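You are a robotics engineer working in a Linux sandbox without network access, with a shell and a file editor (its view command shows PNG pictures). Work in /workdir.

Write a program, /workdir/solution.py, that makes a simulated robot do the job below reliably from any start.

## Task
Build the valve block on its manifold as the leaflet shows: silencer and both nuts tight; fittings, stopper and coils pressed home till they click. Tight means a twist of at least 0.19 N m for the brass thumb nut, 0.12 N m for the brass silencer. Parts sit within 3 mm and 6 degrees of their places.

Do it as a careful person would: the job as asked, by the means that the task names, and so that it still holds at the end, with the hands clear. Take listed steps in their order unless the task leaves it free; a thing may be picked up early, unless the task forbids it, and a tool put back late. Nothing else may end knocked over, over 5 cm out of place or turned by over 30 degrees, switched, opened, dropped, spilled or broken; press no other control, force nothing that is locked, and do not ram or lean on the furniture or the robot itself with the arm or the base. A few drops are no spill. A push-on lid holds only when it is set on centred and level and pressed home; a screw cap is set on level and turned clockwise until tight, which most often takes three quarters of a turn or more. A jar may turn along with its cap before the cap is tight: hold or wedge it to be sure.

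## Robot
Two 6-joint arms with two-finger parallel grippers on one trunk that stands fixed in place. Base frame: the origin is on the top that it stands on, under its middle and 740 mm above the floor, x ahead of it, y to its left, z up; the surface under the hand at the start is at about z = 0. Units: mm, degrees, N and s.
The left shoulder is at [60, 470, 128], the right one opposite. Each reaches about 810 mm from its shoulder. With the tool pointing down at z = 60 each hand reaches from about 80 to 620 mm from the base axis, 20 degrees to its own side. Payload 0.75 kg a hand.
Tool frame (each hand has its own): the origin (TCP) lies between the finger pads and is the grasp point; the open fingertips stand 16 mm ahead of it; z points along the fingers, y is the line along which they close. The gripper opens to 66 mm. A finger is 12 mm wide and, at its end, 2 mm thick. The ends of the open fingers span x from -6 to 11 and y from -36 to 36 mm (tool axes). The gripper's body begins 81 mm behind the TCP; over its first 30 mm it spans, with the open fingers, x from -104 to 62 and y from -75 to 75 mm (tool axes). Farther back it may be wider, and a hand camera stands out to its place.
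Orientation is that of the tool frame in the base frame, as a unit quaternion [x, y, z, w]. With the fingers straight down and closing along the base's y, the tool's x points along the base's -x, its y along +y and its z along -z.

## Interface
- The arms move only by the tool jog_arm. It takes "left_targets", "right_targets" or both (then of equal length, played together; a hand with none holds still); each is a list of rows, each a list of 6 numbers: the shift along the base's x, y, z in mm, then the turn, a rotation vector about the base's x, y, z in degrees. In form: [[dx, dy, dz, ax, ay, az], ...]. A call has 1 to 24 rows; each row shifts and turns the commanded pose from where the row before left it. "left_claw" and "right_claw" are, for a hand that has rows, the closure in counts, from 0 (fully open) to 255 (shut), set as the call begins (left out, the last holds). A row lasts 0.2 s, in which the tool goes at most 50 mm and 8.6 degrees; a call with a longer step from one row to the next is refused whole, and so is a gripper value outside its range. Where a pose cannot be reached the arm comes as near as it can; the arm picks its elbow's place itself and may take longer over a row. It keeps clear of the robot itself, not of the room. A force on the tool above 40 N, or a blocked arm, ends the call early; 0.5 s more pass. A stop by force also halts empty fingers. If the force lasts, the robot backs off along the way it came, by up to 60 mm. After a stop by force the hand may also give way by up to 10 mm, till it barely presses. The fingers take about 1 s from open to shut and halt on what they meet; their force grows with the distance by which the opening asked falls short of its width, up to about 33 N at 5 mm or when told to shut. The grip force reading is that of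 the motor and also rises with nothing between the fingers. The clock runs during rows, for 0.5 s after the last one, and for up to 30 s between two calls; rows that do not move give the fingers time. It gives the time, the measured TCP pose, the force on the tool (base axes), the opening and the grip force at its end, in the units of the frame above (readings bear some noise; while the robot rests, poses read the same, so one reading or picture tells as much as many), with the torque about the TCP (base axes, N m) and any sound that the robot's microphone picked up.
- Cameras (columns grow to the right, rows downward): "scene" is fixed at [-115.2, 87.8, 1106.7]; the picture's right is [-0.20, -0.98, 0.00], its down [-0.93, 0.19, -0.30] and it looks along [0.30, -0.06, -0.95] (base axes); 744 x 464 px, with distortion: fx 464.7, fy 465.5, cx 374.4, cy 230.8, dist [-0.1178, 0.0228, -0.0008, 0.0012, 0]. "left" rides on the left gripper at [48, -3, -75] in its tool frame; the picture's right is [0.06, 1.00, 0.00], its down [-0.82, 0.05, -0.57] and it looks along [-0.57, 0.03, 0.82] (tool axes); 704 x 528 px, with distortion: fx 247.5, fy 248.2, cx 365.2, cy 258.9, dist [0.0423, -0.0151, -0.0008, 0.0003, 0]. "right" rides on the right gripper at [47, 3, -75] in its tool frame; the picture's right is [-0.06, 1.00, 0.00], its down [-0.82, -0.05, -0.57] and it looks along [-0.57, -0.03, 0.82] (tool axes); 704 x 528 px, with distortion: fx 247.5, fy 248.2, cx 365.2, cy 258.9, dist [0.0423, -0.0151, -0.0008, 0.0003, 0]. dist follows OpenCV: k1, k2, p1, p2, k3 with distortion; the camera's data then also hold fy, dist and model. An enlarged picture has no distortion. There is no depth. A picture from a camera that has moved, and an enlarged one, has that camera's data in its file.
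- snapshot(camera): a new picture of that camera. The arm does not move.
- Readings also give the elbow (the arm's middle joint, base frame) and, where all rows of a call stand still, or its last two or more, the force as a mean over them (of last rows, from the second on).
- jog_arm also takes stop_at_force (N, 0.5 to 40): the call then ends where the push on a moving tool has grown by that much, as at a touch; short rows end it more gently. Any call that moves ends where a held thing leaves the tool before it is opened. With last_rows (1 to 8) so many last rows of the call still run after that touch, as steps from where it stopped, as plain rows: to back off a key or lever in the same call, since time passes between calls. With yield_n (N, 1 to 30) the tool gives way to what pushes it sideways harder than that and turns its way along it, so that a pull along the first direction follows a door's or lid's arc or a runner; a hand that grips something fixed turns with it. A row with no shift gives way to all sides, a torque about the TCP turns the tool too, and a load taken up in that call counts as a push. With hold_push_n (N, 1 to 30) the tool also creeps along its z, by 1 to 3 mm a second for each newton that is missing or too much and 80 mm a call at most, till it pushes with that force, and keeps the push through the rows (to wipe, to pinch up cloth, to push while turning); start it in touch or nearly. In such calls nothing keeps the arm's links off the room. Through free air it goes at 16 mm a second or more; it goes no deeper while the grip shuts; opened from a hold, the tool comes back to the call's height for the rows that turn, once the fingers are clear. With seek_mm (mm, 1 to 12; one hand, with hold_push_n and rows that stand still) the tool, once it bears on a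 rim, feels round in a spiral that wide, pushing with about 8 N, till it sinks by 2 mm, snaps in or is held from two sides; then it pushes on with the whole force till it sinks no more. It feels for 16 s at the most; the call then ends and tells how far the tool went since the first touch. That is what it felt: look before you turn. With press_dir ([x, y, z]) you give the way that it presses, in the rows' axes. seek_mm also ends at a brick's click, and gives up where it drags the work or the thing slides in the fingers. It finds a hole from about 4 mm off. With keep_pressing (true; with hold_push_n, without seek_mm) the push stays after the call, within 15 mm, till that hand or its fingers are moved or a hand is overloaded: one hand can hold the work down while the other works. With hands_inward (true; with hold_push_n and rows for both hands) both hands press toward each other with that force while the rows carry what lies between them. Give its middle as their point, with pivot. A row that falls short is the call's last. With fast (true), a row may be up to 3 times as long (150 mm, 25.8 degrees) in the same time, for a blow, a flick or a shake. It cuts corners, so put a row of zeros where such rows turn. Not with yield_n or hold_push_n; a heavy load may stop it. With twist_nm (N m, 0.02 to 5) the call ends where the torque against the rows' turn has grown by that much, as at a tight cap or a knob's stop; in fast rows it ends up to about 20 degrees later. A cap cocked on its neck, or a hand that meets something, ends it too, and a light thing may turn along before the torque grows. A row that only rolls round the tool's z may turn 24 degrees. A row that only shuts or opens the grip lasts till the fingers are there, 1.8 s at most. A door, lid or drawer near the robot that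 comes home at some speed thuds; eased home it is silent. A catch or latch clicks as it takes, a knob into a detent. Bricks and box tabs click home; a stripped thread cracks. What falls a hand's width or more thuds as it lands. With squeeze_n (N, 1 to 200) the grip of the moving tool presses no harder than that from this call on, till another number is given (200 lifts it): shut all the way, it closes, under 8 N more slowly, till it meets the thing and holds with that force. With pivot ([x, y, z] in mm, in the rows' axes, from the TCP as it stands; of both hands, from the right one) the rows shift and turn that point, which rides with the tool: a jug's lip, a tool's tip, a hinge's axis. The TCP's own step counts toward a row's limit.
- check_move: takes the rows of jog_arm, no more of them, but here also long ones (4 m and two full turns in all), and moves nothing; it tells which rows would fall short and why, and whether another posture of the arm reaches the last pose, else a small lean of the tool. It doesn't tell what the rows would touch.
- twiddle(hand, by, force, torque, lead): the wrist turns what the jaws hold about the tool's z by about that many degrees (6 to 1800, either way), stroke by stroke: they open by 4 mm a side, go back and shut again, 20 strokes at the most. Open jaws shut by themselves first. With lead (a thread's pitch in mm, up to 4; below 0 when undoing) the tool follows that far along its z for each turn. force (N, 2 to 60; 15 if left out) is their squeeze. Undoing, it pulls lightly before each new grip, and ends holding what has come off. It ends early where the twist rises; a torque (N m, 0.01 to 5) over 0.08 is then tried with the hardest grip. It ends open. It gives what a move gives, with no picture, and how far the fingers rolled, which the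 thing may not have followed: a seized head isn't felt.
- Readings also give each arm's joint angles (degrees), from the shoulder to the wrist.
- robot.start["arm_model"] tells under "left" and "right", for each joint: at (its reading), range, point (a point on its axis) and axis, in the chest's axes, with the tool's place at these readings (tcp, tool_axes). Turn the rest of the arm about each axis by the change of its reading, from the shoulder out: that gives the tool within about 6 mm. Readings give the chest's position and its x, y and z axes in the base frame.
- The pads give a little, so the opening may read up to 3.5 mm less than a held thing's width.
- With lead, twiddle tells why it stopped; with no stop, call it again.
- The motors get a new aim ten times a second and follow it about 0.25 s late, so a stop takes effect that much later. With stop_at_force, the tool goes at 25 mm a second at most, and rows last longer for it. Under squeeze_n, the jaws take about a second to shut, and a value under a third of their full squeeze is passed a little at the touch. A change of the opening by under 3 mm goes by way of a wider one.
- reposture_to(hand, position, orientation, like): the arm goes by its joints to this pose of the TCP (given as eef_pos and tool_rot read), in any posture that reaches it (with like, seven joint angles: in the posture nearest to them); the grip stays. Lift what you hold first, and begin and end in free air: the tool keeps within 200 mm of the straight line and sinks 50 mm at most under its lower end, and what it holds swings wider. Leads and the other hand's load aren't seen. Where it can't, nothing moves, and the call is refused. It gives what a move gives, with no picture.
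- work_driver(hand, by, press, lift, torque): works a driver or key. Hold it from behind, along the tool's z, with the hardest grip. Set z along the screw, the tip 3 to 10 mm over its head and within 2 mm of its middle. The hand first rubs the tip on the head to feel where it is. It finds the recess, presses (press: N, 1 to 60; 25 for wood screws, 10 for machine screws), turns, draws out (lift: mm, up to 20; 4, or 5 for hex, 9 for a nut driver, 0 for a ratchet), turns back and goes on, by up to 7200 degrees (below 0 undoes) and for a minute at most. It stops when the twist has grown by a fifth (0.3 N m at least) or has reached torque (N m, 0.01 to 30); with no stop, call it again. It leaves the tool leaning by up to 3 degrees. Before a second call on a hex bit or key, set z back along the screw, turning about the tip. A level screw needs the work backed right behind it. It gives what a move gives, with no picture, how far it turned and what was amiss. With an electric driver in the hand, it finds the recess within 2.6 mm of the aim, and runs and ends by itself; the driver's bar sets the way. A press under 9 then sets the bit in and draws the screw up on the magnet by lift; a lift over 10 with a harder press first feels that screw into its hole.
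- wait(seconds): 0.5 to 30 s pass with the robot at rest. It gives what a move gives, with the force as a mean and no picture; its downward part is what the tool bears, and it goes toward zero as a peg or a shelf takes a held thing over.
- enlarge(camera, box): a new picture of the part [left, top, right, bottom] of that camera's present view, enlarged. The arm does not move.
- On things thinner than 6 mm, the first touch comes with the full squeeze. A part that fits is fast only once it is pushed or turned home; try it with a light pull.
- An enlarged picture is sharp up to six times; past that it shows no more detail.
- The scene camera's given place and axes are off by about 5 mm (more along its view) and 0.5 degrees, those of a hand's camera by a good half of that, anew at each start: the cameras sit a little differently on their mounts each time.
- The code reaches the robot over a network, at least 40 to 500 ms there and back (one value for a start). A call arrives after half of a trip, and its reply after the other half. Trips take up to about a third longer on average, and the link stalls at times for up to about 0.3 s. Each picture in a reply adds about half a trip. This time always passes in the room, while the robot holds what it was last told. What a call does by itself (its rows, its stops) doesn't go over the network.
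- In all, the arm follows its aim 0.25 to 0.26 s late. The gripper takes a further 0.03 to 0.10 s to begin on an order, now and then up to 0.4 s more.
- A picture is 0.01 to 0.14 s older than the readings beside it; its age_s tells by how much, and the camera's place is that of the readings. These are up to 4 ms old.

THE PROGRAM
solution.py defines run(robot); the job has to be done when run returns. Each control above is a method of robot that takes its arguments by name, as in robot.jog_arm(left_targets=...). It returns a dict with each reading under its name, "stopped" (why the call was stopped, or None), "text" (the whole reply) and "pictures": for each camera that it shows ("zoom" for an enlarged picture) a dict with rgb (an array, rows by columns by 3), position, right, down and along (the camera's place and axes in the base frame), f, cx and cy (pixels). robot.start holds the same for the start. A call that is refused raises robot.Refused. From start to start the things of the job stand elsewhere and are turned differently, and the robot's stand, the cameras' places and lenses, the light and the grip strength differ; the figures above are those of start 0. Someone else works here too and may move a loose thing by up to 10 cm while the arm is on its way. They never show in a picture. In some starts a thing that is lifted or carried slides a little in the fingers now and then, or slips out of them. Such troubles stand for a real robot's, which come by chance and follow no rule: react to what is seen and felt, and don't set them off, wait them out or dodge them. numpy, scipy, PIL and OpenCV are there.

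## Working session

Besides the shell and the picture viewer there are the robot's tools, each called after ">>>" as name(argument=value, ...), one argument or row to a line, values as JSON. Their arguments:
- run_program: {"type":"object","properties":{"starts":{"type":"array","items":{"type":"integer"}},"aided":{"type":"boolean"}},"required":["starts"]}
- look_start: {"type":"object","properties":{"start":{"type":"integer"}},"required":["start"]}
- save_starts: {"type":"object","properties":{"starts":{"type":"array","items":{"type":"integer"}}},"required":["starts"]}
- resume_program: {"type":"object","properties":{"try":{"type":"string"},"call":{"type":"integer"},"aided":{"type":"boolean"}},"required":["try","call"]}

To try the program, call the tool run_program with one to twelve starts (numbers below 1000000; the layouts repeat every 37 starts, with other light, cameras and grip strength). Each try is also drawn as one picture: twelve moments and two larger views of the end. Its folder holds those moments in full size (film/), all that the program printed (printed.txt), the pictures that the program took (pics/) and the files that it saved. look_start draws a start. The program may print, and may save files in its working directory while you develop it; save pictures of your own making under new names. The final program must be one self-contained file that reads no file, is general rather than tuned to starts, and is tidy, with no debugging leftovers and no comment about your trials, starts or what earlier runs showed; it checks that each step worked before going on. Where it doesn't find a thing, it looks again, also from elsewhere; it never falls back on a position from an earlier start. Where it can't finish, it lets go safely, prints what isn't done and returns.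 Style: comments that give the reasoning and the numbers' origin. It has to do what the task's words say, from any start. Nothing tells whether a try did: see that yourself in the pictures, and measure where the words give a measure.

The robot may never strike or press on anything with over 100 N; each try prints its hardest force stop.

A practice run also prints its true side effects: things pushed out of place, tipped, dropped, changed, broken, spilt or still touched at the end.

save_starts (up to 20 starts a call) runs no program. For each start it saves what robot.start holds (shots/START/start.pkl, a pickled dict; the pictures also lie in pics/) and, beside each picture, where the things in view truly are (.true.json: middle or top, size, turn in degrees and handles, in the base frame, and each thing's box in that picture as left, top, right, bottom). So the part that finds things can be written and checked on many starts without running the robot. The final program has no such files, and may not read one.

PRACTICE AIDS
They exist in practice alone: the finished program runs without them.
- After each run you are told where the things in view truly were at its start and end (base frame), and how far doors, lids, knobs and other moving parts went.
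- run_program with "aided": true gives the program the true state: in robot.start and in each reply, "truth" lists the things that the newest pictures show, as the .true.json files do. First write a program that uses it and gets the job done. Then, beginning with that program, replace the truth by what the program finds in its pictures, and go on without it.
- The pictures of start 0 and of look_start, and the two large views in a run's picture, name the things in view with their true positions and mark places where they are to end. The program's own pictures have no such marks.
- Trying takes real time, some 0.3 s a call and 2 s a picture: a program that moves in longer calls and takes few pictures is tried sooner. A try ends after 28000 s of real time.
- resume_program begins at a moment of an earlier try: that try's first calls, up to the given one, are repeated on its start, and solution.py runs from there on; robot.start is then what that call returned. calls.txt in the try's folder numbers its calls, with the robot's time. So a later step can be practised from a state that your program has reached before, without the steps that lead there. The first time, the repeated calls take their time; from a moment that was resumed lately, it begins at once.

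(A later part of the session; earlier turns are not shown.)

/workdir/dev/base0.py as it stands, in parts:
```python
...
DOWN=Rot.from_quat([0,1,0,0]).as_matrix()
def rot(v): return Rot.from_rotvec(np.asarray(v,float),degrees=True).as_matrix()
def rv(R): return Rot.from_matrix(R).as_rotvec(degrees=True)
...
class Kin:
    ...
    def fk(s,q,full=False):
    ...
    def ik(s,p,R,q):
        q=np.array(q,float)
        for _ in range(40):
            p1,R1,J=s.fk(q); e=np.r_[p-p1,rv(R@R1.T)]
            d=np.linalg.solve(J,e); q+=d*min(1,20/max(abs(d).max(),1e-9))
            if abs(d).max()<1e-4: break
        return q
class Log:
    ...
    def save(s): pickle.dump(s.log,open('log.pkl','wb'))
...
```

```bash
cd /workdir && cat > dev/v0.py <<'E'
import numpy as np, json, cv2, pickle, glob
from scipy.optimize import least_squares
from scipy.spatial.transform import Rotation as Rot
from scipy.ndimage import map_coordinates
from base0 import *
def load(f):
    p=json.load(open(f[:-4]+'.json')); p['rgb']=cv2.imread(f)[...,::-1].copy(); return p
def T_of(R,p):
    T=np.eye(4);T[:3,:3]=R;T[:3,3]=p;return T
def campose(p): return T_of(Rot.from_matrix(np.array([p['right'],p['down'],p['along']]).T).as_matrix(),p['position'])
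def pj(p,T,X):
    c=(np.asarray(X,float)-T[:3,3])@T[:3,:3]
    x=c[...,0]/c[...,2];y=c[...,1]/c[...,2]
    if 'dist' in p:
        k1,k2,p1,p2,k3=p['dist'];r2=x*x+y*y;f=1+k1*r2+k2*r2*r2+k3*r2**3
        x,y=x*f+2*p1*x*y+p2*(r2+2*x*x),y*f+p1*(r2+2*y*y)+2*p2*x*y
    return np.stack([p['f']*x+p['cx'],p.get('fy',p['f'])*y+p['cy']],-1)
def ray(p,uv):
    uv=np.asarray(uv,float).reshape(-1,1,2);K=np.array([[p['f'],0,p['cx']],[0,p.get('fy',p['f']),p['cy']],[0,0,1]])
    n=cv2.undistortPointsIter(uv,K,np.array(p.get('dist',[0]*5),float),None,None,(3,30,1e-8)).reshape(-1,2);return np.c_[n,np.ones(len(n))]
def nudge(T,x): return T@T_of(rot(x[3:6]),x[:3])
def circ(c,r,n=16):
    a=np.arange(n)*2*np.pi/n;return np.array(c)+r*np.c_[np.cos(a),np.sin(a),0*a],np.c_[np.cos(a),np.sin(a),0*a]
def line(a,b,nrm,n):
    t=(np.arange(n)+.5)[:,None]/n;return np.array(a)*(1-t)+np.array(b)*t,np.tile(np.array(nrm,float),(n,1))
G0=dict(pitch=42,port=9,rp=3.1,hx=-48,rh=4,sy=102.5,rs=5,xf=-66,xb=36,yl=118,yr=-118,ox=0)
def model(g):
    L=[];pol=[]
    for k in range(4):
        y=(1.5-k)*g['pitch']
        for j in (-1,0,1): L.append(circ([j*g['port'],y,0],g['rp'],12));pol+=[1]*12
        L.append(circ([g['hx'],y,0],g['rh']));pol+=[1]*16
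    L.append(circ([g['hx']+g['ox'],g['sy'],0],g['rs']));pol+=[1]*16
    for a,b,n,m in [([g['xf'],g['yr'],0],[g['xf'],g['yl'],0],[-1,0,0],40),([g['xb'],g['yr'],0],[g['xb'],g['yl'],0],[1,0,0],40),([g['xf'],g['yl'],0],[g['xb'],g['yl'],0],[0,1,0],20),([g['xf'],g['yr'],0],[g['xb'],g['yr'],0],[0,-1,0],20)]:
        L.append(line(a,b,n,m));pol+=[-1]*m
    return np.vstack([l[0] for l in L]),np.vstack([l[1] for l in L]),np.array(pol)
def measure(p,T,X,N,pol,w,gray,ok):
    uv=pj(p,T,X);t=pj(p,T,X+.01*np.cross([0,0,1],N))-uv;n=np.c_[t[:,1],-t[:,0]];n/=np.linalg.norm(n,axis=1)[:,None]
    n*=np.sign(((pj(p,T,X+.01*N)-uv)*n).sum(1))[:,None]
    s=np.arange(-w-1,w+1.01,.25);q=uv[:,None]+n[:,None]*s[:,None]
    I=map_coordinates(gray,[q[...,1],q[...,0]],order=1);good=map_coordinates(ok,[q[...,1],q[...,0]],order=0).min(1)>0
    d=(I[:,4:]-I[:,:-4])*pol[:,None];s=s[2:-2];k=d.argmax(1);i=np.arange(len(k));good&=(k>1)&(k<len(s)-2)&(d[i,k]>8)
    wt=np.clip(d-.6*d[i,k][:,None],0,None)*(abs(s-s[k][:,None])<1.6);off=(wt*s).sum(1)/(wt.sum(1)+1e-9)
    return uv+n*off[:,None],n,good
def fitman(p,T,g=G0,init=True):
    gray=cv2.GaussianBlur(p['rgb'].astype(np.float32).mean(2),(0,0),.6)
    dark=cv2.morphologyEx((gray<75).astype(np.uint8),cv2.MORPH_OPEN,np.ones((9,9)));ok=1-cv2.dilate(dark,np.ones((7,7)))
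    if init:
        H=np.array([[j,(1.5-k)*42,0] for k in range(4) for j in (-9,0,9,-48)]+[[-48,102.5,0]])
        bl=np.clip(cv2.GaussianBlur(gray,(0,0),6)-cv2.GaussianBlur(gray,(0,0),2),0,40)*(cv2.GaussianBlur(gray,(0,0),8)>150);best=(-1,)
        bl=cv2.GaussianBlur(bl,(0,0),1.)
        for dz in (-8,0,8):
         for c in np.arange(-7,7.1,1):
          for a in np.arange(-7,7.1,.5):
            Ts=[nudge(T,[0,0,dz,a,b,c]) for b in (-6,-2,2,6)]
            for T1,b in zip(Ts,(-6,-2,2,6)):
                uv=pj(p,T1,H);du=(pj(p,nudge(T1,[0,0,0,0,1,0]),H)-uv);bs=np.arange(-2,2,.5)
                q=uv+du*bs[:,None,None];sc=map_coordinates(bl,[q[...,1],q[...,0]],order=1).sum(1)
                if sc.max()>best[0]: best=(sc.max(),nudge(T1,[0,0,0,0,bs[sc.argmax()],0]))
        T=best[1]
    X,N,pol=model(g)
    for w in (4,4,3,3,2,2,1.5):
        m,n,good=measure(p,T,X,N,pol,w,gray,ok)
        r=least_squares(lambda x:((pj(p,nudge(T,x),X)-m)*n).sum(1)[good],np.zeros(6),loss='cauchy',f_scale=w/6);T=nudge(T,r.x)
    return T,(m,n,good),r.fun
E
cat > dev/e1.py <<'E'
from v0 import *
import sys
fs=sorted(glob.glob('/workdir/runs/005_start0/pics/*left.png')+glob.glob('/workdir/runs/005_start0/pics/*right.png'))[2:]
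M=T_of(np.eye(3),[362.3,79.8,24]);out=[]
for f in fs:
    p=load(f);T0=np.linalg.inv(M)@campose(p)
    T,ms,res=fitman(p,T0)
    print(f[-13:],ms[2].sum(),(abs(res)<.4).sum(),np.round(np.median(abs(res)),2),(T[:3,3]-T0[:3,3]).round(1),rv(T[:3,:3]@T0[:3,:3].T).round(2))
    p.pop('rgb');out.append((f,p,T,ms,res))
pickle.dump(out,open('/tmp/e1.pkl','wb'))
E
cd dev; time python3 e1.py
```

```text
/011_left.png 325 316 0.08 [ 4.3  0.  -0.1] [-0.    0.32  3.54]
/013_left.png 334 314 0.11 [ 4.1 -0.3 -0.2] [-0.23  0.26  3.64]
/016_left.png 239 150 0.23 [ 3.1 -1.3 -0.5] [-0.01 -0.33  3.62]
/018_left.png 323 297 0.14 [ 4.3 -0.5 -0.3] [-0.08  0.29  3.61]
/020_left.png 318 289 0.16 [ 3.7 -1.   0. ] [-0.84  0.22  3.71]
/022_left.png 299 278 0.12 [ 3.8  0.  -0.6] [-0.07  0.15  3.56]
/025_left.png 266 183 0.25 [ 4.  -1.1  0.1] [-0.56  0.31  3.72]
/027_left.png 319 292 0.14 [ 3.8 -0.5 -0.2] [-0.06  0.05  3.63]
/029_left.png 300 270 0.22 [ 3.9 -0.  -0.1] [-0.24  0.46  3.58]
/031_left.png 307 262 0.19 [ 3.5 -1.3 -0.6] [-0.12 -0.02  3.64]
/034_left.png 269 191 0.23 [ 3.9 -0.9 -0.1] [-0.17  0.73  3.58]
/036_left.png 332 305 0.16 [3.7 0.  0. ] [-0.27  0.26  3.58]
/038_left.png 334 312 0.11 [ 3.3 -0.6 -0.3] [-0.34 -0.53  3.51]
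/040_left.png 337 320 0.1 [ 3.7 -0.1 -0.4] [-0.24 -0.    3.59]
/043_left.png 325 309 0.12 [ 4.2  0.5 -0.7] [0.2  0.24 3.49]
/045_left.png 338 321 0.1 [ 4.1  0.3 -0.7] [0.09 0.23 3.48]
/047_left.png 135 114 0.15 [ 2.6  3.  -0.6] [-0.56 -0.01  3.8 ]
/050_left.png 247 219 0.14 [ 3.4  3.  -0.8] [0.31 0.53 3.72]
/052_left.png 244 229 0.11 [ 3.2  3.3 -0.4] [-0.09  0.2   3.76]
/054_left.png 178 135 0.22 [ 2.9  2.1 -0.9] [0.36 0.26 3.78]
/056_left.png 137 97 0.2 [ 3.3  2.8 -0.5] [0.74 0.68 3.56]
/059_left.png 258 224 0.17 [ 1.2 -1.9 -0.7] [-0.15  0.13  3.58]
/061_left.png 279 261 0.12 [ 1.7 -2.1 -0.1] [-0.74  0.54  3.68]
/063_left.png 301 288 0.08 [ 1.6 -2.1 -0.6] [-0.27  0.06  3.65]
/065_left.png 298 290 0.1 [ 2.  -2.2 -0.5] [-0.22  0.42  3.66]
/067_left.png 273 257 0.11 [ 1.2 -1.6 -0.9] [-0.36  0.04  3.59]
/070_left.png 277 255 0.14 [4.6 1.2 0.1] [-0.41  0.6   3.68]
076_right.png 327 304 0.17 [  5.6 -10.1   4.1] [1.36 3.37 1.39]
078_right.png 260 250 0.07 [ 5.2 -8.1  4.9] [1.54 3.79 0.24]
080_right.png 333 324 0.13 [ 5.8 -8.2  5.4] [2.11 3.4  0.33]
082_right.png 311 310 0.08 [ 4.5 -8.1  4.1] [1.78 3.67 0.21]
085_right.png 337 325 0.07 [ 5.6 -9.4  5.1] [1.63 3.46 1.01]
087_right.png 192 169 0.17 [ 3.6 -7.1  3.7] [ 1.46  3.54 -0.34]
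089_right.png 268 264 0.07 [ 3.7 -5.7  4.2] [ 1.98  3.35 -0.61]
091_right.png 145 140 0.07 [ 2.6 -5.4  3.9] [ 1.88  3.5  -0.54]
094_right.png 245 245 0.07 [ 3.9 -7.   2.8] [ 1.35  3.77 -0.64]
096_right.png 248 248 0.07 [ 4.1 -6.6  4.1] [ 1.6   3.69 -0.34]
098_right.png 26 20 0.06 [ -2.3 -11.5 -26.4] [ 7.62 -2.85 -4.18]
100_right.png 269 255 0.15 [ 4.7 -8.2  4.5] [1.47 3.77 0.37]
103_right.png 85 54 0.23 [4.5 2.4 8.4] [-1.23  3.59 -0.26]
105_right.png 267 267 0.1 [ 4.1 -7.1  4.1] [ 1.65  3.76 -0.16]
107_right.png 154 145 0.14 [ 2.3 -7.   1.7] [ 1.72  3.22 -0.18]
109_right.png 288 286 0.11 [ 4.5 -7.   4.3] [1.51 3.62 0.2 ]
112_right.png 24 24 0.1 [ 112.    29.7 -153.1] [-6.21 65.41  6.13]
114_right.png 94 69 0.14 [ 6.8 -4.5  2.9] [ 1.35  3.42 -0.28]
116_right.png 95 76 0.18 [ 6.1 -2.6  4.4] [ 1.11  2.89 -0.34]
118_right.png 0 0 nan [-1.1 -5.1 -6.1] [-1.57 -0.98 10.4 ]
121_right.png 101 100 0.12 [ 7.2 -3.5  2.2] [ 0.93  3.37 -0.1 ]
123_right.png 129 76 0.3 [-22.5 -12.8  -8.5] [3.   3.94 0.42]
126_right.png 303 255 0.18 [ 5.5 -9.4  1.2] [ 1.88  3.86 -0.03]
128_right.png 265 247 0.13 [ 4.5 -8.9  1.3] [ 1.28  3.95 -0.57]
130_right.png 163 163 0.06 [  4.5 -10.    0. ] [ 1.27  3.9  -0.19]
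132_right.png 246 237 0.12 [ 5.5 -9.9  0.2] [ 1.39  3.98 -0.03]
135_right.png 20 12 0.1 [ 26.    1.3 -14.3] [ 8.18  7.15 -1.77]
numpy/_core/fromnumeric.py:3860: RuntimeWarning: Mean of empty slice.
  return _methods._mean(a, axis=axis, dtype=dtype,
numpy/_core/_methods.py:144: RuntimeWarning: invalid value encountered in scalar divide
  ret = ret.dtype.type(ret / rcount)

real	0m25.953s
user	0m25.927s
sys	0m0.071s
```

```bash
cd /workdir/dev && cat > e2.py <<'E'
from v0 import *
D=[d for d in pickle.load(open('/tmp/e1.pkl','rb')) if (abs(d[4])<.4).sum()>215]
keys=[k for k in G0 if k!='pitch']
def res(x):
    g=dict(G0);g.update(zip(keys,x[:len(keys)]));X,N,pol=model(g);o=[]
    for i,(f,p,T,(m,n,good),_) in enumerate(D):
        T1=nudge(T,x[len(keys)+2+6*i:][:6]);o.append(((pj(p,T1,X)-m)*n).sum(1)[good]+x[len(keys)+('right' in f)]*pol[good])
    return np.concatenate(o)
r=least_squares(res,np.r_[[G0[k] for k in keys],0,0,np.zeros(6*len(D))],loss='cauchy',f_scale=.25,max_nfev=25)
print(dict(zip(keys,r.x.round(2))),r.x[len(keys):len(keys)+2],np.median(abs(r.fun)))
E
python3 e2.py
```

```text
{'port': np.float64(9.0), 'rp': np.float64(3.45), 'hx': np.float64(-48.0), 'rh': np.float64(4.25), 'sy': np.float64(101.95), 'rs': np.float64(5.29), 'xf': np.float64(-65.86), 'xb': np.float64(35.68), 'yl': np.float64(117.8), 'yr': np.float64(-117.77), 'ox': np.float64(-0.02)} [-0.29848852 -0.4122707 ] 0.07435601671663306
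```

```bash
cd /workdir/dev && sed -i 's/^G0=.*/G0=dict(pitch=42,port=9,rp=3.25,hx=-48,rh=4.05,sy=102,rs=5.1,xf=-66,xb=36,yl=118,yr=-118,ox=0)/' v0.py && python3 e1.py >/dev/null 2>&1; cat > e3.py <<'E'
from v0 import *
np.set_printoptions(suppress=True,linewidth=200,precision=2)
D=pickle.load(open('/tmp/e1.pkl','rb'));log=pickle.load(open('/workdir/runs/005_start0/log.pkl','rb'))
st=log[0][2];K={h:Kin(st,h) for h in('left','right')}
rows=[];last=st;prev=st;i=0
for n,k,r in log[1:]:
    if n=='jog_arm': prev=last;last=r
    if n=='snapshot' and k['camera']!='scene':
        f,p,T,ms,res=D[i];i+=1;h=k['camera']
        E=T_of(Rot.from_quat(last[h+'_tool_rot']).as_matrix(),last[h+'_eef_pos']);C=campose(p)
        q=np.array(last[h+'_joint angles'])[J6];pf,Rf,J=K[h].fk(q)
        tau=J.T@np.r_[np.array(last[h+'_wrist_force'])*180/np.pi/1000,last[h+'_ft_torque']]
        if i%6==0: print(h,(pf-E[:3,3]),rv(Rf@E[:3,:3].T),(np.linalg.inv(E)@C)[:3,3],tau,np.sign(q-np.array(prev[h+'_joint angles'])[J6]))
        if (abs(res)<.4).sum()>200: rows.append((h,q,C,T,np.sign(q-np.array(prev[h+'_joint angles'])[J6]),E,tau))
def res(x,mode):
    M=T_of(rot([0,0,x[3]]),np.array([362.3,79.8,24])+x[:3]);o=[]
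    for h,q,C,T,sg,E,tau in rows:
        y=x[4:][(h=='right')*24:][:24]
        p0,R0,J,P,W=K[h].fk(q,True);g=np.cross(W,(p0+P[4])/2-P)[:,2]/300
        p1,R1,_=K[h].fk(q+y[:6]+y[12:18]*sg*(mode>0)+y[18:24]*g*(mode>1))
        Cp=np.linalg.inv(M)@nudge(T_of(R1,p1)@np.linalg.inv(T_of(R0,p0))@C,y[6:12])
        c=T[:3,3]+T[:3,2]*130;c1=Cp[:3,3]+Cp[:3,2]*130
        o.append(np.r_[c1-c,rv(Cp[:3,:3]@T[:3,:3].T)*3])
    return np.array(o)
pri=np.r_[10,10,.5,3,np.tile(np.r_[[3]*6,3,3,3,.3,.3,.3,[.5]*6,[1]*6],2)]
for mode in (0,1,2):
    r=least_squares(lambda x:np.r_[res(x,mode).ravel()/.3,x/pri],np.zeros(52))
    print(r.x[:4]);print(r.x[4:].reshape(2,24));print(res(r.x,mode).std(0)/[1,1,1,3,3,3])
E
python3 e3.py
```

```text
left [-0.21 -0.44  0.47] [-0.06  0.08  0.07] [ 47.21  -3.55 -75.53] [ 0.1   1.23  3.56 -0.08  2.72  0.11] [-1.  1. -1.  1.  1. -1.]
left [-0.09 -0.32 -0.44] [-0.    0.12 -0.02] [ 47.14  -3.49 -75.32] [-0.17  1.85  3.87 -0.04  3.21 -0.14] [ 1.  1. -1. -1.  1.  1.]
left [-0.06 -0.09 -0.29] [ 0.06 -0.03  0.02] [ 48.3   -3.07 -75.29] [-0.19  0.68  3.12 -0.12  2.08  0.05] [-1.  1. -1.  1. -1. -1.]
left [-0.37 -0.35 -0.09] [ 0.1   0.03 -0.1 ] [ 46.79  -3.23 -75.18] [0.27 0.68 3.36 0.12 2.31 0.1 ] [-1.  1. -1.  1.  1. -1.]
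right [-0.41 -0.12 -0.35] [0.05 0.04 0.02] [ 48.94   2.53 -75.68] [-0.69 -1.24 -4.06  0.01 -3.23 -0.13] [-1. -1.  1.  1. -1.  1.]
right [ 0.24 -0.63 -0.27] [-0.18  0.03  0.07] [ 48.45   2.72 -75.91] [-0.39  0.86  3.17  0.08  2.39 -0.07] [ 1.  1. -1. -1. -1.  1.]
right [ 0.33 -0.28 -0.08] [ 0.04 -0.06  0.03] [ 48.26   2.22 -75.57] [ 0.38 -0.71 -3.17 -0.08 -2.57 -0.11] [ 0. -1.  1. -1. -1.  1.]
right [ 0.34 -0.72 -0.21] [ 0.02  0.02 -0.13] [ 47.16   2.1  -75.6 ] [-0.4   1.33  3.56 -0.05  2.48  0.09] [ 1.  1. -1. -1.  1. -1.]
right [-0.4  -0.14  0.05] [-0.04  0.11  0.12] [ 47.87   2.07 -75.7 ] [-0.19 -0.44 -3.44  0.09 -2.46 -0.13] [-1. -1.  1.  1.  1.  1.]
[-0.93 -0.36  1.61 -0.25]
[[-0.16 -0.01 -0.33  0.46  0.47  3.18  1.25  1.34  2.07 -0.34  0.   -0.05 -0.   -0.   -0.   -0.    0.    0.   -0.   -0.    0.   -0.   -0.   -0.  ]
 [-1.8  -0.24 -0.07  3.67  1.38 -1.34 -0.21 -1.99 -1.27 -0.01  0.29  0.22  0.    0.    0.    0.    0.    0.    0.    0.    0.    0.    0.    0.  ]]
[0.31 0.23 0.23 0.07 0.07 0.05]
[-0.96 -0.12  1.46 -0.24]
[[-0.18 -0.06 -0.27  0.46  0.45  3.18  1.26  1.15  2.26 -0.34  0.01 -0.04  0.01  0.   -0.01 -0.01  0.    0.   -0.   -0.   -0.   -0.    0.    0.  ]
 [-1.79 -0.23 -0.13  3.68  1.42 -1.34 -0.06 -2.11 -0.92 -0.02  0.28  0.2   0.02 -0.02 -0.01  0.01 -0.    0.    0.    0.    0.    0.    0.    0.  ]]
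[0.26 0.23 0.23 0.06 0.07 0.06]
[-1.02  0.02  1.17 -0.25]
[[-0.19 -0.09 -0.1   0.46  0.48  3.16  1.27  0.87  2.67 -0.35 -0.   -0.05  0.01  0.   -0.01 -0.01  0.01  0.    0.    0.    0.16 -0.24 -1.15  0.  ]
 [-1.78  0.05 -0.65  3.68  1.45 -1.32 -0.04 -2.38 -0.53 -0.01  0.27  0.19  0.02 -0.    0.    0.02  0.    0.    0.    0.15 -0.46 -1.02 -0.24 -0.  ]]
[0.24 0.21 0.21 0.07 0.08 0.06]
```

```bash
cd /workdir/dev && cat > e4.py <<'E'
from v0 import *
np.set_printoptions(suppress=True,linewidth=200,precision=2)
log=pickle.load(open('/workdir/runs/005_start0/log.pkl','rb'))
st=log[0][2]
for h in ('left','right'):
    K=Kin(st,h);p=np.array(st[h+'_eef_pos']);R=Rot.from_quat(st[h+'_tool_rot']).as_matrix();p,R=K.p0,K.R0;qc=K.q0.copy();rows=[]
    for n,k,r in log[1:]:
        if n=='jog_arm' and h+'_targets' in k:
            for row in k[h+'_targets']:
                p=p+row[:3];R=rot(row[3:])@R;q1=K.ik(p,R,qc)
                if abs(q1-qc).max()>1e-3: v=q1-qc
                qc=q1
            q=K.ik(np.array(r[h+'_eef_pos']),Rot.from_quat(r[h+'_tool_rot']).as_matrix(),np.array(r[h+'_joint angles'])[J6])
            rows.append((qc-q,v,q))
    for j in range(6):
        a=sorted((round(float(v[j]),1),round(float(e[j]),2)) for e,v,q in rows)
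        print(h,j,' '.join(f'{x}:{y}' for x,y in a))
E
python3 e4.py
```

```text
left 0 -7.8:7.09 -7.4:0.29 -4.0:-0.02 -2.8:1.74 -2.4:-0.08 -2.3:-0.2 -1.9:1.53 -1.8:0.7 -1.6:0.08 -1.6:0.74 -1.1:-0.34 -1.0:-0.31 -0.7:0.76 -0.5:-0.36 -0.2:0.77 0.1:1.56 0.2:1.57 0.2:1.68 0.3:1.94 0.4:0.23 0.5:0.25 0.7:0.22 1.0:0.05 1.3:0.13 1.9:1.63 2.1:0.35 2.2:0.07 2.2:0.1 2.7:1.35 2.8:-0.01
left 1 -6.5:3.47 -5.9:-0.88 -4.5:-0.72 -4.5:-0.61 -3.0:-0.64 -2.9:0.99 -2.9:4.97 -2.8:-0.33 -2.2:-0.61 -1.4:-0.62 -1.4:5.21 -0.5:6.14 -0.1:-0.63 -0.1:4.61 0.1:5.73 0.7:7.37 0.9:8.06 1.2:-0.85 1.5:4.9 1.8:0.35 1.9:1.09 2.4:0.92 2.7:8.75 4.9:1.11 5.3:7.26 5.9:0.59 6.7:0.82 7.2:0.84 9.2:0.69 14.5:10.28
left 2 -30.9:-19.14 -13.7:-1.61 -12.5:-1.61 -12.1:-1.69 -8.2:-2.44 -7.4:-2.42 -5.9:-11.89 -5.4:-1.49 -5.2:-16.56 -4.3:-1.82 -4.0:-13.37 -3.1:-12.72 -3.1:-7.62 -1.7:-0.92 -0.1:-9.0 0.0:3.4 0.1:-0.52 1.1:-11.39 1.2:0.5 1.5:1.01 1.7:-1.03 2.1:-8.28 4.3:-0.94 6.1:0.01 6.2:-6.34 6.2:-0.89 8.2:-8.11 9.7:-6.38 9.8:-0.53 10.5:-0.15
left 3 -4.1:-0.15 -4.0:-0.25 -3.6:-0.19 -3.4:0.86 -2.9:-1.91 -2.8:-2.58 -2.3:0.2 -2.2:-2.12 -1.1:-0.22 -0.9:0.67 -0.8:-1.8 -0.4:0.04 -0.3:-0.12 -0.2:0.19 -0.0:-1.98 0.0:-0.04 0.1:-0.28 0.2:-1.38 0.9:-2.12 1.2:-0.03 1.4:-1.49 2.3:0.12 2.6:0.96 2.9:0.22 3.3:0.61 3.5:0.38 3.8:-1.42 3.8:0.28 4.9:0.26 5.3:0.1
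left 4 -7.9:0.61 -7.4:-0.43 -6.9:0.15 -6.8:-0.29 -6.4:3.29 -3.1:0.02 -3.1:0.28 -3.1:1.02 -2.2:0.5 -2.1:-3.58 -0.8:4.84 0.2:0.94 0.4:3.59 0.6:0.29 1.2:-0.31 1.2:5.46 1.7:-3.38 1.9:3.5 1.9:4.54 2.0:0.7 3.1:0.59 3.2:0.93 4.4:4.48 4.5:0.65 4.6:5.94 6.7:0.21 6.7:0.91 8.3:1.04 9.6:0.7 17.3:5.95
left 5 -7.8:2.02 -7.7:-3.64 -7.3:-4.09 -7.3:-0.07 -6.6:-3.35 -6.1:-3.95 -4.4:-4.19 -4.4:-0.53 -3.7:-4.32 -2.9:-3.17 -2.6:-0.25 -1.9:0.05 -1.7:-0.4 -0.9:-0.29 -0.9:-0.27 -0.8:-0.38 -0.2:-2.75 0.8:0.15 1.5:0.03 1.5:0.35 2.3:0.22 2.4:0.28 2.8:0.44 2.9:-3.25 4.2:0.63 4.3:-2.33 4.5:0.31 5.5:-4.82 7.7:-4.04 7.8:-2.83
right 0 -7.6:25.77 -7.1:0.79 -2.3:6.22 -2.0:3.78 -1.5:7.17 -1.2:4.52 -1.0:2.83 -0.8:5.55 -0.7:7.59 0.0:4.07 -0.0:4.14 0.0:4.38 0.0:4.38 0.0:4.46 -0.0:4.49 -0.0:4.56 0.0:4.58 0.0:4.93 0.0:4.95 0.0:5.05 -0.0:5.98 -0.0:6.35 0.1:8.44 0.3:7.31 0.9:8.42 1.0:3.69 1.6:3.02 1.6:4.68 1.6:6.37 2.4:4.07
right 1 -10.3:24.38 -4.5:20.87 -4.4:23.91 -3.0:-0.42 -2.6:17.37 -1.7:25.18 -1.3:23.12 -1.3:91.38 -0.8:15.3 -0.8:30.75 -0.5:20.07 -0.1:32.63 -0.0:-5.1 0.0:10.4 0.0:17.35 0.0:18.1 -0.0:19.43 -0.0:19.83 -0.0:20.97 0.0:21.43 0.0:24.62 0.0:25.0 -0.0:30.65 -0.0:33.19 1.6:27.98 1.8:-2.23 2.0:18.69 2.5:9.55 2.9:9.31 4.5:44.66
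right 2 -9.3:-88.22 -1.4:-183.43 -0.3:-26.74 0.0:-64.26 -0.0:-59.56 0.0:-55.94 0.0:-52.77 0.0:-49.03 0.0:-46.75 0.0:-46.0 0.0:-43.59 0.0:-41.33 0.0:-40.24 0.0:-37.99 0.0:-35.26 -0.0:-34.57 -0.0:-34.15 0.0:-32.53 -0.0:-30.76 0.0:-20.49 0.0:-15.02 0.0:-14.0 -0.0:11.18 0.0:12.89 0.2:-60.71 1.8:1.73 5.1:-31.39 5.7:-44.74 9.0:-40.52 21.7:-46.58
right 3 -6.1:-0.17 -6.1:4.49 -4.7:-1.93 -2.5:4.7 -1.3:-3.08 -1.1:4.98 -1.0:-2.55 -0.0:-0.14 0.0:3.2 -0.0:3.24 0.0:3.66 0.0:3.77 -0.0:4.07 -0.0:4.22 -0.0:4.32 0.0:4.93 -0.0:5.16 0.0:5.19 0.0:5.45 -0.0:5.48 0.0:6.54 0.1:-0.79 0.2:0.05 0.2:3.34 1.8:6.91 2.2:-0.86 2.3:5.16 3.1:4.39 4.0:-0.18 4.5:-1.2
right 4 -13.2:18.62 -3.7:16.88 -3.7:22.28 -3.1:7.3 -2.8:12.61 -2.7:11.71 -1.9:4.95 -1.8:-8.9 -1.4:9.4 -0.3:11.05 -0.1:25.67 -0.0:-10.73 0.0:4.31 0.0:6.86 0.0:12.69 0.0:15.07 -0.0:16.9 0.0:17.34 0.0:17.73 0.0:17.95 0.0:18.65 -0.0:22.49 -0.0:25.38 -0.0:27.0 0.2:22.0 1.0:-1.17 2.7:94.45 3.7:34.42 3.8:19.45 4.5:9.76
right 5 -7.5:26.08 -7.0:0.44 -7.0:4.97 -5.4:2.51 -4.0:3.15 -2.5:6.16 -1.4:6.57 -0.9:2.75 -0.1:5.17 -0.1:5.6 0.0:3.07 0.0:3.41 0.0:4.44 -0.0:4.49 0.0:4.6 -0.0:4.63 -0.0:5.04 -0.0:5.84 -0.0:6.27 -0.0:7.27 0.0:7.85 1.1:7.6 1.6:3.08 1.9:6.13 2.4:10.44 3.1:1.53 3.6:5.98 3.6:8.75 7.8:9.43 8.9:19.42
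```

```bash
cd /workdir/dev && cat > e4.py <<'E'
from v0 import *
np.set_printoptions(suppress=True,linewidth=200,precision=1)
log=pickle.load(open('/workdir/runs/005_start0/log.pkl','rb'))
st=log[0][2]
for h in ('right',):
    K=Kin(st,h);p,R=K.p0,K.R0;last=st
    for n,k,r in log[1:]:
        if n=='jog_arm' and h+'_targets' in k:
            for row in k[h+'_targets']:
                p=p+row[:3];R=rot(row[3:])@R
            print(len(k[h+'_targets']),np.sum(k[h+'_targets'],0),np.array(r[h+'_eef_pos'])-p,rv(Rot.from_quat(r[h+'_tool_rot']).as_matrix()@R.T),round(r['time']-last['time'],1),[x for x in r if x not in last])
        if n=='jog_arm':last=r
E
python3 e4.py; head -20 ../runs/005_start0/calls.txt | tr '\n' ';'
```

```text
9 [ -41.8 -316.6   35.2    1.    -0.7   -0.5] [ 1.7 -0.3  7.1] [ 0.8  0.1 -0.2] 2.4 ["right joints allow a turn about the tool's z of"]
12 [ 30. 450. -60.   0.   0.   0.] [ -4.  -66.9   8.8] [0.1 0.1 0.1] 2.9 ['right hand out of reach, approached as far as the arm can', "right joints allow a turn about the tool's z of"]
3 [ 17.7  -7.8 -67.1  -1.4   1.6   8.9] [ -6.4 -64.9  -0.7] [-0.6  0.4 -0.4] 1.3 []
4 [ 12.8 -19.5  28.2  12.3   5.9  -9.3] [ -4.4 -64.4  -0.5] [-0.9  0.4  0.3] 1.5 []
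3 [ 34.1   9.9 -44.2 -11.   -8.    7.8] [ -5.  -69.7   7.8] [-0.   0.2 -0.5] 1.2 []
4 [-1.8 85.4 36.8  7.5  4.7  0. ] [  -3.2 -125.1  -23.1] [-5.  -3.   0.1] 1.2 ['right hand out of reach, approached as far as the arm can']
3 [-14.4 -29.7 -37.8  -8.5  -5.4  -0.4] [  -3.8 -125.7  -26.9] [-5.5 -2.2  0.2] 1.4 []
4 [ -4.4 -76.9  23.3  10.8   3.6  -9.2] [  -5.9 -123.   -22. ] [-5.7 -1.8 -0.2] 1.4 []
3 [ -0.3 -25.2  16.  -11.4   0.3   2.7] [  -5.  -127.4  -14.5] [-5.1 -2.4 -0.1] 1.2 []
4 [-19.5  97.2 -37.5   3.6  -6.3   9.1] [  -6.6 -129.1  -16.5] [-4.9 -3.   0.1] 1.5 []
3 [ -5.4 -27.6  35.7  -1.6   6.3  -8. ] [  -6.2 -126.4  -28.5] [-6.4 -1.9  0.9] 1.2 []
3 [ 32.5 -61.2 -22.7  -2.5 -12.5  -8. ] [  -6.2 -124.5  -20.9] [-6.1 -1.3  0.1] 1.3 []
5 [  1.9 121.9 -17.4   1.5  12.4  13.9] [  -4.1 -127.2  -16.8] [-5.  -3.2 -0.3] 1.6 []
4 [ -6.7 -65.6   2.3 -11.6   5.7 -15.8] [  -5.6 -124.1  -25.1] [-6.3 -1.3  2. ] 1.6 []
4 [-8.5  6.7 40.7 10.6 -6.8 11.9] [  -2.7 -125.5  -24.3] [-5.8 -2.1 -0.4] 1.4 []
3 [ 17.2  -7.7  12.9   3.3  -8.  -11.6] [  -4.4 -122.7  -23.5] [-6.3 -1.2  0.1] 1.3 []
3 [-16.2  46.2 -25.1  -0.1   8.4   1.9] [  -3.9 -127.4  -15.4] [-5.8 -2.2  0.1] 1.2 []
12 [ -5.8 -82.6 -18.   13.2  -1.4 -80.2] [  -6.4 -124.   -20.7] [-5.   5.2  0.8] 3.1 []
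3 [-17.7  69.7 -15.5  -9.4   9.7   6.8] [  -5.3 -126.8  -15.2] [-5.2  4.4  0.1] 1.2 []
3 [ -7.5 -11.6   9.    5.5   7.6  -5.6] [  -3.7 -124.2  -24.2] [-5.5  5.1  1.5] 1.3 []
3 [-13.5 -54.6 -14.6  -7.7  -6.6  -6.9] [  -1.5 -126.   -19.8] [-4.4  5.8 -0. ] 1.2 []
4 [32.9 58.  63.8  8.2 -9.4  7.6] [  -3.8 -127.7  -14.6] [-4.9  5.  -0.3] 1.5 []
21 [ 21.2   3.5 -14.8 -11.8  -7.3 151.4] [  -6.4 -125.   -14.2] [ 0.1 -4.1  0.1] 4.8 []
2 [-14.2 -29.1   0.9  -0.1   6.8   1.4] [  -2.2 -123.2  -22.1] [-0.1 -3.9 -0.5] 1.0 []
3 [-28.7  24.2 -22.   -1.5  -9.3  -6.7] [  -3.4 -124.3  -22.3] [-1.2 -4.   0.9] 1.3 []
3 [44.1 28.5 25.7  3.9 -8.6 -2.8] [  -7.1 -126.2  -15. ] [-0.7 -4.3  0.8] 1.2 []
3 [-14.8 -14.2   0.1  -2.6   7.    9.4] [  -4.4 -122.8  -18.2] [ 0.1 -4.4  0.2] 1.3 []
16 [  -9.6  -96.4  -28.2   -5.2   16.7 -111.8] [  -3.4 -122.7  -19.2] [-6.4  1.7  2. ] 3.8 []
6 [-25.4  58.5  69.5  -2.5 -14.2  44.1] [  -3.2 -125.3  -14.7] [-5.2 -2.2 -0.4] 1.9 []
12 [ -30. -450.   60.    0.    0.    0.] [  -3.  -122.4  -12. ] [-3.9 -1.8  0.1] 3.0 []
1 2.4 s jog_arm;2 4.3 s jog_arm;3 4.4 s snapshot;4 4.5 s enlarge;5 4.6 s enlarge;6 4.7 s enlarge;7 4.8 s enlarge;8 4.8 s enlarge;9 4.9 s enlarge;10 7.3 s jog_arm;11 7.4 s snapshot;12 8.6 s jog_arm;13 8.6 s snapshot;14 9.8 s jog_arm;15 9.9 s snapshot;16 11.1 s jog_arm;17 11.1 s snapshot;18 12.5 s jog_arm;19 12.6 s snapshot;20 13.8 s jog_arm;
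```

```bash
cd /workdir && cat > solution.py <<'E'
import sys; sys.path.insert(0,'/workdir/dev')
from base0 import *
def run(robot):
    robot=Log(robot); H=('left','right'); t0=time.time()
    K={h:Kin(robot.start,h) for h in H}; q={h:K[h].q0.copy() for h in H}; out=[]
    def go(qs,n,still):
        rows={}
        for h in H:
            path=[K[h].fk(q[h]+(qs[h]-q[h])*i/n)[:2] for i in range(n+1)]
            rows[h+'_targets']=[list(map(float,np.r_[b[0]-a[0],rv(b[1]@a[1].T)])) for a,b in zip(path,path[1:])]+[[0]*6]*still
        r=robot.jog_arm(**rows)
        if r['stopped'] or any('reach' in k for k in r): print(r['text'])
        for h in H:
            out.append((h,n,still,qs[h].copy(),qs[h]-q[h],K[h].ik(np.array(r[h+'_eef_pos']),Rot.from_quat(r[h+'_tool_rot']).as_matrix(),qs[h]),r[h+'_wrist_force'],r[h+'_ft_torque'])); q[h]=qs[h].copy()
    rng=np.random.default_rng(1)
    for p in ([300,130,170],[330,300,150],[300,400,140],[150,130,140]):
        c={h:K[h].ik(np.array(p)*[1,s,1],DOWN,q[h]) for h,s in zip(H,(1,-1))}
        go(c,12,1)
        for i in range(14):
            go({h:c[h]+rng.uniform(-1,1,6)*[3,3,4,3,4,4] for h in H},3,[0,1,3][i%3])
    for sg in (1,-1,1):
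        for i in range(10): go({h:q[h]+sg*np.array([.15,.2,.3,.15,.15,.15]) for h in H},1,1)
    pickle.dump(out,open('out.pkl','wb')); robot.save(); print(time.time()-t0)
E
```

```text
(no output)
```

>>> run_program(
  starts=[0,1,2],
)

```text
start 0: the program ran to its end; ended at 120 s after 90 calls; force stops 0; side effects: none; picture: runs/006_start0/film.png
truly, at the start (base frame, mm): orange seal plate middle [342.0, 321.0, 4.0], turned -27.0 degrees; orange seal plate middle [527.0, 399.0, 4.0], turned -33.0 degrees; orange seal plate middle [172.0, 171.0, 4.0], turned 77.0 degrees; orange seal plate middle [246.0, 300.0, 4.0], turned -36.0 degrees; blue valve middle [124.0, 231.0, 23.0], turned 111.0 degrees; green valve middle [265.0, 405.0, 23.0], turned -155.0 degrees; yellow valve middle [424.0, 358.0, 23.0], turned 132.0 degrees; white blanking block middle [329.0, 397.0, 14.0], turned -141.0 degrees; clamping strap middle [466.0, 98.0, 5.0], turned 66.0 degrees; black coil middle [190.0, -341.0, 13.0], turned 45.0 degrees; black coil middle [477.0, -221.0, 13.0], turned -146.0 degrees; black coil middle [369.0, -125.0, 13.0], turned -56.0 degrees; brass thumb nut middle [386.0, -319.0, 9.0], turned -30.0 degrees; brass thumb nut middle [236.0, 92.0, 9.0], turned -50.0 degrees; blue air fitting middle [363.0, -221.0, 16.0], turned -173.0 degrees; blue air fitting middle [452.0, -160.0, 16.0], turned -175.0 degrees
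truly, at the end (base frame, mm): orange seal plate middle [342.0, 321.0, 4.0], turned -27.0 degrees; orange seal plate middle [527.0, 399.0, 4.0], turned -33.0 degrees; orange seal plate middle [172.0, 171.0, 4.0], turned 77.0 degrees; orange seal plate middle [246.0, 300.0, 4.0], turned -36.0 degrees; blue valve middle [124.0, 231.0, 23.0], turned 111.0 degrees; green valve middle [265.0, 405.0, 23.0], turned -155.0 degrees; yellow valve middle [424.0, 358.0, 23.0], turned 132.0 degrees; white blanking block middle [329.0, 397.0, 14.0], turned -141.0 degrees; clamping strap middle [466.0, 98.0, 5.0], turned 66.0 degrees; black coil middle [477.0, -221.0, 13.0], turned -146.0 degrees; black coil middle [369.0, -125.0, 13.0], turned -56.0 degrees; brass thumb nut middle [386.0, -319.0, 9.0], turned -30.0 degrees; brass thumb nut middle [236.0, 92.0, 9.0], turned -50.0 degrees; blue air fitting middle [363.0, -221.0, 16.0], turned -173.0 degrees; blue air fitting middle [452.0, -160.0, 16.0], turned -175.0 degrees; blue air fitting middle [432.0, -206.0, 16.0], turned -110.0 degrees
82.02773475646973

start 1: the program ran to its end; ended at 128 s after 90 calls; force stops 0; side effects: none; picture: runs/006_start1/film.png
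truly, at the start (base frame, mm): orange seal plate middle [105.0, -90.0, 4.0], turned -147.0 degrees; orange seal plate middle [378.0, 60.0, 4.0], turned 33.0 degrees; orange seal plate middle [296.0, 321.0, 4.0], turned -149.0 degrees; orange seal plate middle [494.0, 224.0, 4.0], turned -150.0 degrees; blue valve middle [172.0, 379.0, 23.0], turned 55.0 degrees; green valve middle [370.0, 212.0, 23.0], turned -2.0 degrees; yellow valve middle [218.0, 146.0, 23.0], turned -71.0 degrees; white blanking block middle [255.0, 72.0, 14.0], turned 99.0 degrees; clamping strap middle [428.0, 220.0, 5.0], turned -91.0 degrees; black coil middle [394.0, -100.0, 13.0], turned 124.0 degrees; black coil middle [155.0, -324.0, 13.0], turned -154.0 degrees; black coil middle [108.0, -324.0, 13.0], turned 164.0 degrees; brass thumb nut middle [198.0, -92.0, 9.0], turned -8.0 degrees; brass thumb nut middle [338.0, -291.0, 9.0], turned 14.0 degrees; blue air fitting middle [343.0, -353.0, 16.0], turned -42.0 degrees; blue air fitting middle [173.0, -53.0, 16.0], turned -169.0 degrees
truly, at the end (base frame, mm): orange seal plate middle [105.0, -90.0, 4.0], turned -147.0 degrees; orange seal plate middle [378.0, 60.0, 4.0], turned 33.0 degrees; orange seal plate middle [296.0, 321.0, 4.0], turned -149.0 degrees; orange seal plate middle [494.0, 224.0, 4.0], turned -150.0 degrees; blue valve middle [172.0, 379.0, 23.0], turned 55.0 degrees; green valve middle [370.0, 212.0, 23.0], turned -2.0 degrees; yellow valve middle [218.0, 146.0, 23.0], turned -71.0 degrees; white blanking block middle [255.0, 72.0, 14.0], turned 99.0 degrees; clamping strap middle [428.0, 220.0, 5.0], turned -91.0 degrees; black coil middle [394.0, -100.0, 13.0], turned 124.0 degrees; black coil middle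 [155.0, -324.0, 13.0], turned -154.0 degrees; black coil middle [108.0, -324.0, 13.0], turned 164.0 degrees; brass thumb nut middle [198.0, -92.0, 9.0], turned -8.0 degrees; brass thumb nut middle [338.0, -291.0, 9.0], turned 14.0 degrees; blue air fitting middle [343.0, -353.0, 16.0], turned -42.0 degrees; blue air fitting middle [173.0, -53.0, 16.0], turned -169.0 degrees
89.02323627471924

start 2: the program ran to its end; ended at 143 s after 90 calls; force stops 0; side effects: none; picture: runs/006_start2/film.png
truly, at the start (base frame, mm): orange seal plate middle [576.0, 248.0, 4.0], turned -9.0 degrees; orange seal plate middle [258.0, 192.0, 4.0], turned 18.0 degrees; orange seal plate middle [193.0, 325.0, 4.0], turned -84.0 degrees; orange seal plate middle [159.0, 107.0, 4.0], turned -23.0 degrees; blue valve middle [144.0, 0.0, 23.0], turned 138.0 degrees; green valve middle [426.0, 87.0, 23.0], turned -147.0 degrees; yellow valve middle [291.0, 294.0, 23.0], turned 96.0 degrees; white blanking block middle [97.0, 272.0, 14.0], turned -105.0 degrees; clamping strap middle [425.0, 261.0, 5.0], turned -92.0 degrees; black coil middle [291.0, -237.0, 13.0], turned 161.0 degrees; black coil middle [425.0, -166.0, 13.0], turned 175.0 degrees; black coil middle [384.0, -302.0, 13.0], turned 169.0 degrees; brass thumb nut middle [391.0, -9.0, 9.0], turned 88.0 degrees; brass thumb nut middle [190.0, -128.0, 9.0], turned -85.0 degrees; blue air fitting middle [402.0, -413.0, 16.0], turned -162.0 degrees; blue air fitting middle [356.0, -197.0, 16.0], turned 68.0 degrees
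truly, at the end (base frame, mm): orange seal plate middle [576.0, 248.0, 4.0], turned -9.0 degrees; orange seal plate middle [258.0, 192.0, 4.0], turned 18.0 degrees; orange seal plate middle [193.0, 325.0, 4.0], turned -84.0 degrees; orange seal plate middle [159.0, 107.0, 4.0], turned -23.0 degrees; blue valve middle [144.0, 0.0, 23.0], turned 138.0 degrees; green valve middle [426.0, 87.0, 23.0], turned -147.0 degrees; yellow valve middle [291.0, 294.0, 23.0], turned 96.0 degrees; white blanking block middle [97.0, 272.0, 14.0], turned -105.0 degrees; clamping strap middle [425.0, 261.0, 5.0], turned -92.0 degrees; black coil middle [291.0, -237.0, 13.0], turned 161.0 degrees; black coil middle [425.0, -166.0, 13.0], turned 175.0 degrees; black coil middle [384.0, -302.0, 13.0], turned 169.0 degrees; brass thumb nut middle [391.0, -9.0, 9.0], turned 88.0 degrees; brass thumb nut middle [190.0, -128.0, 9.0], turned -85.0 degrees; blue air fitting middle [402.0, -413.0, 16.0], turned -162.0 degrees; blue air fitting middle [356.0, -197.0, 16.0], turned 68.0 degrees
94.76168155670166
```

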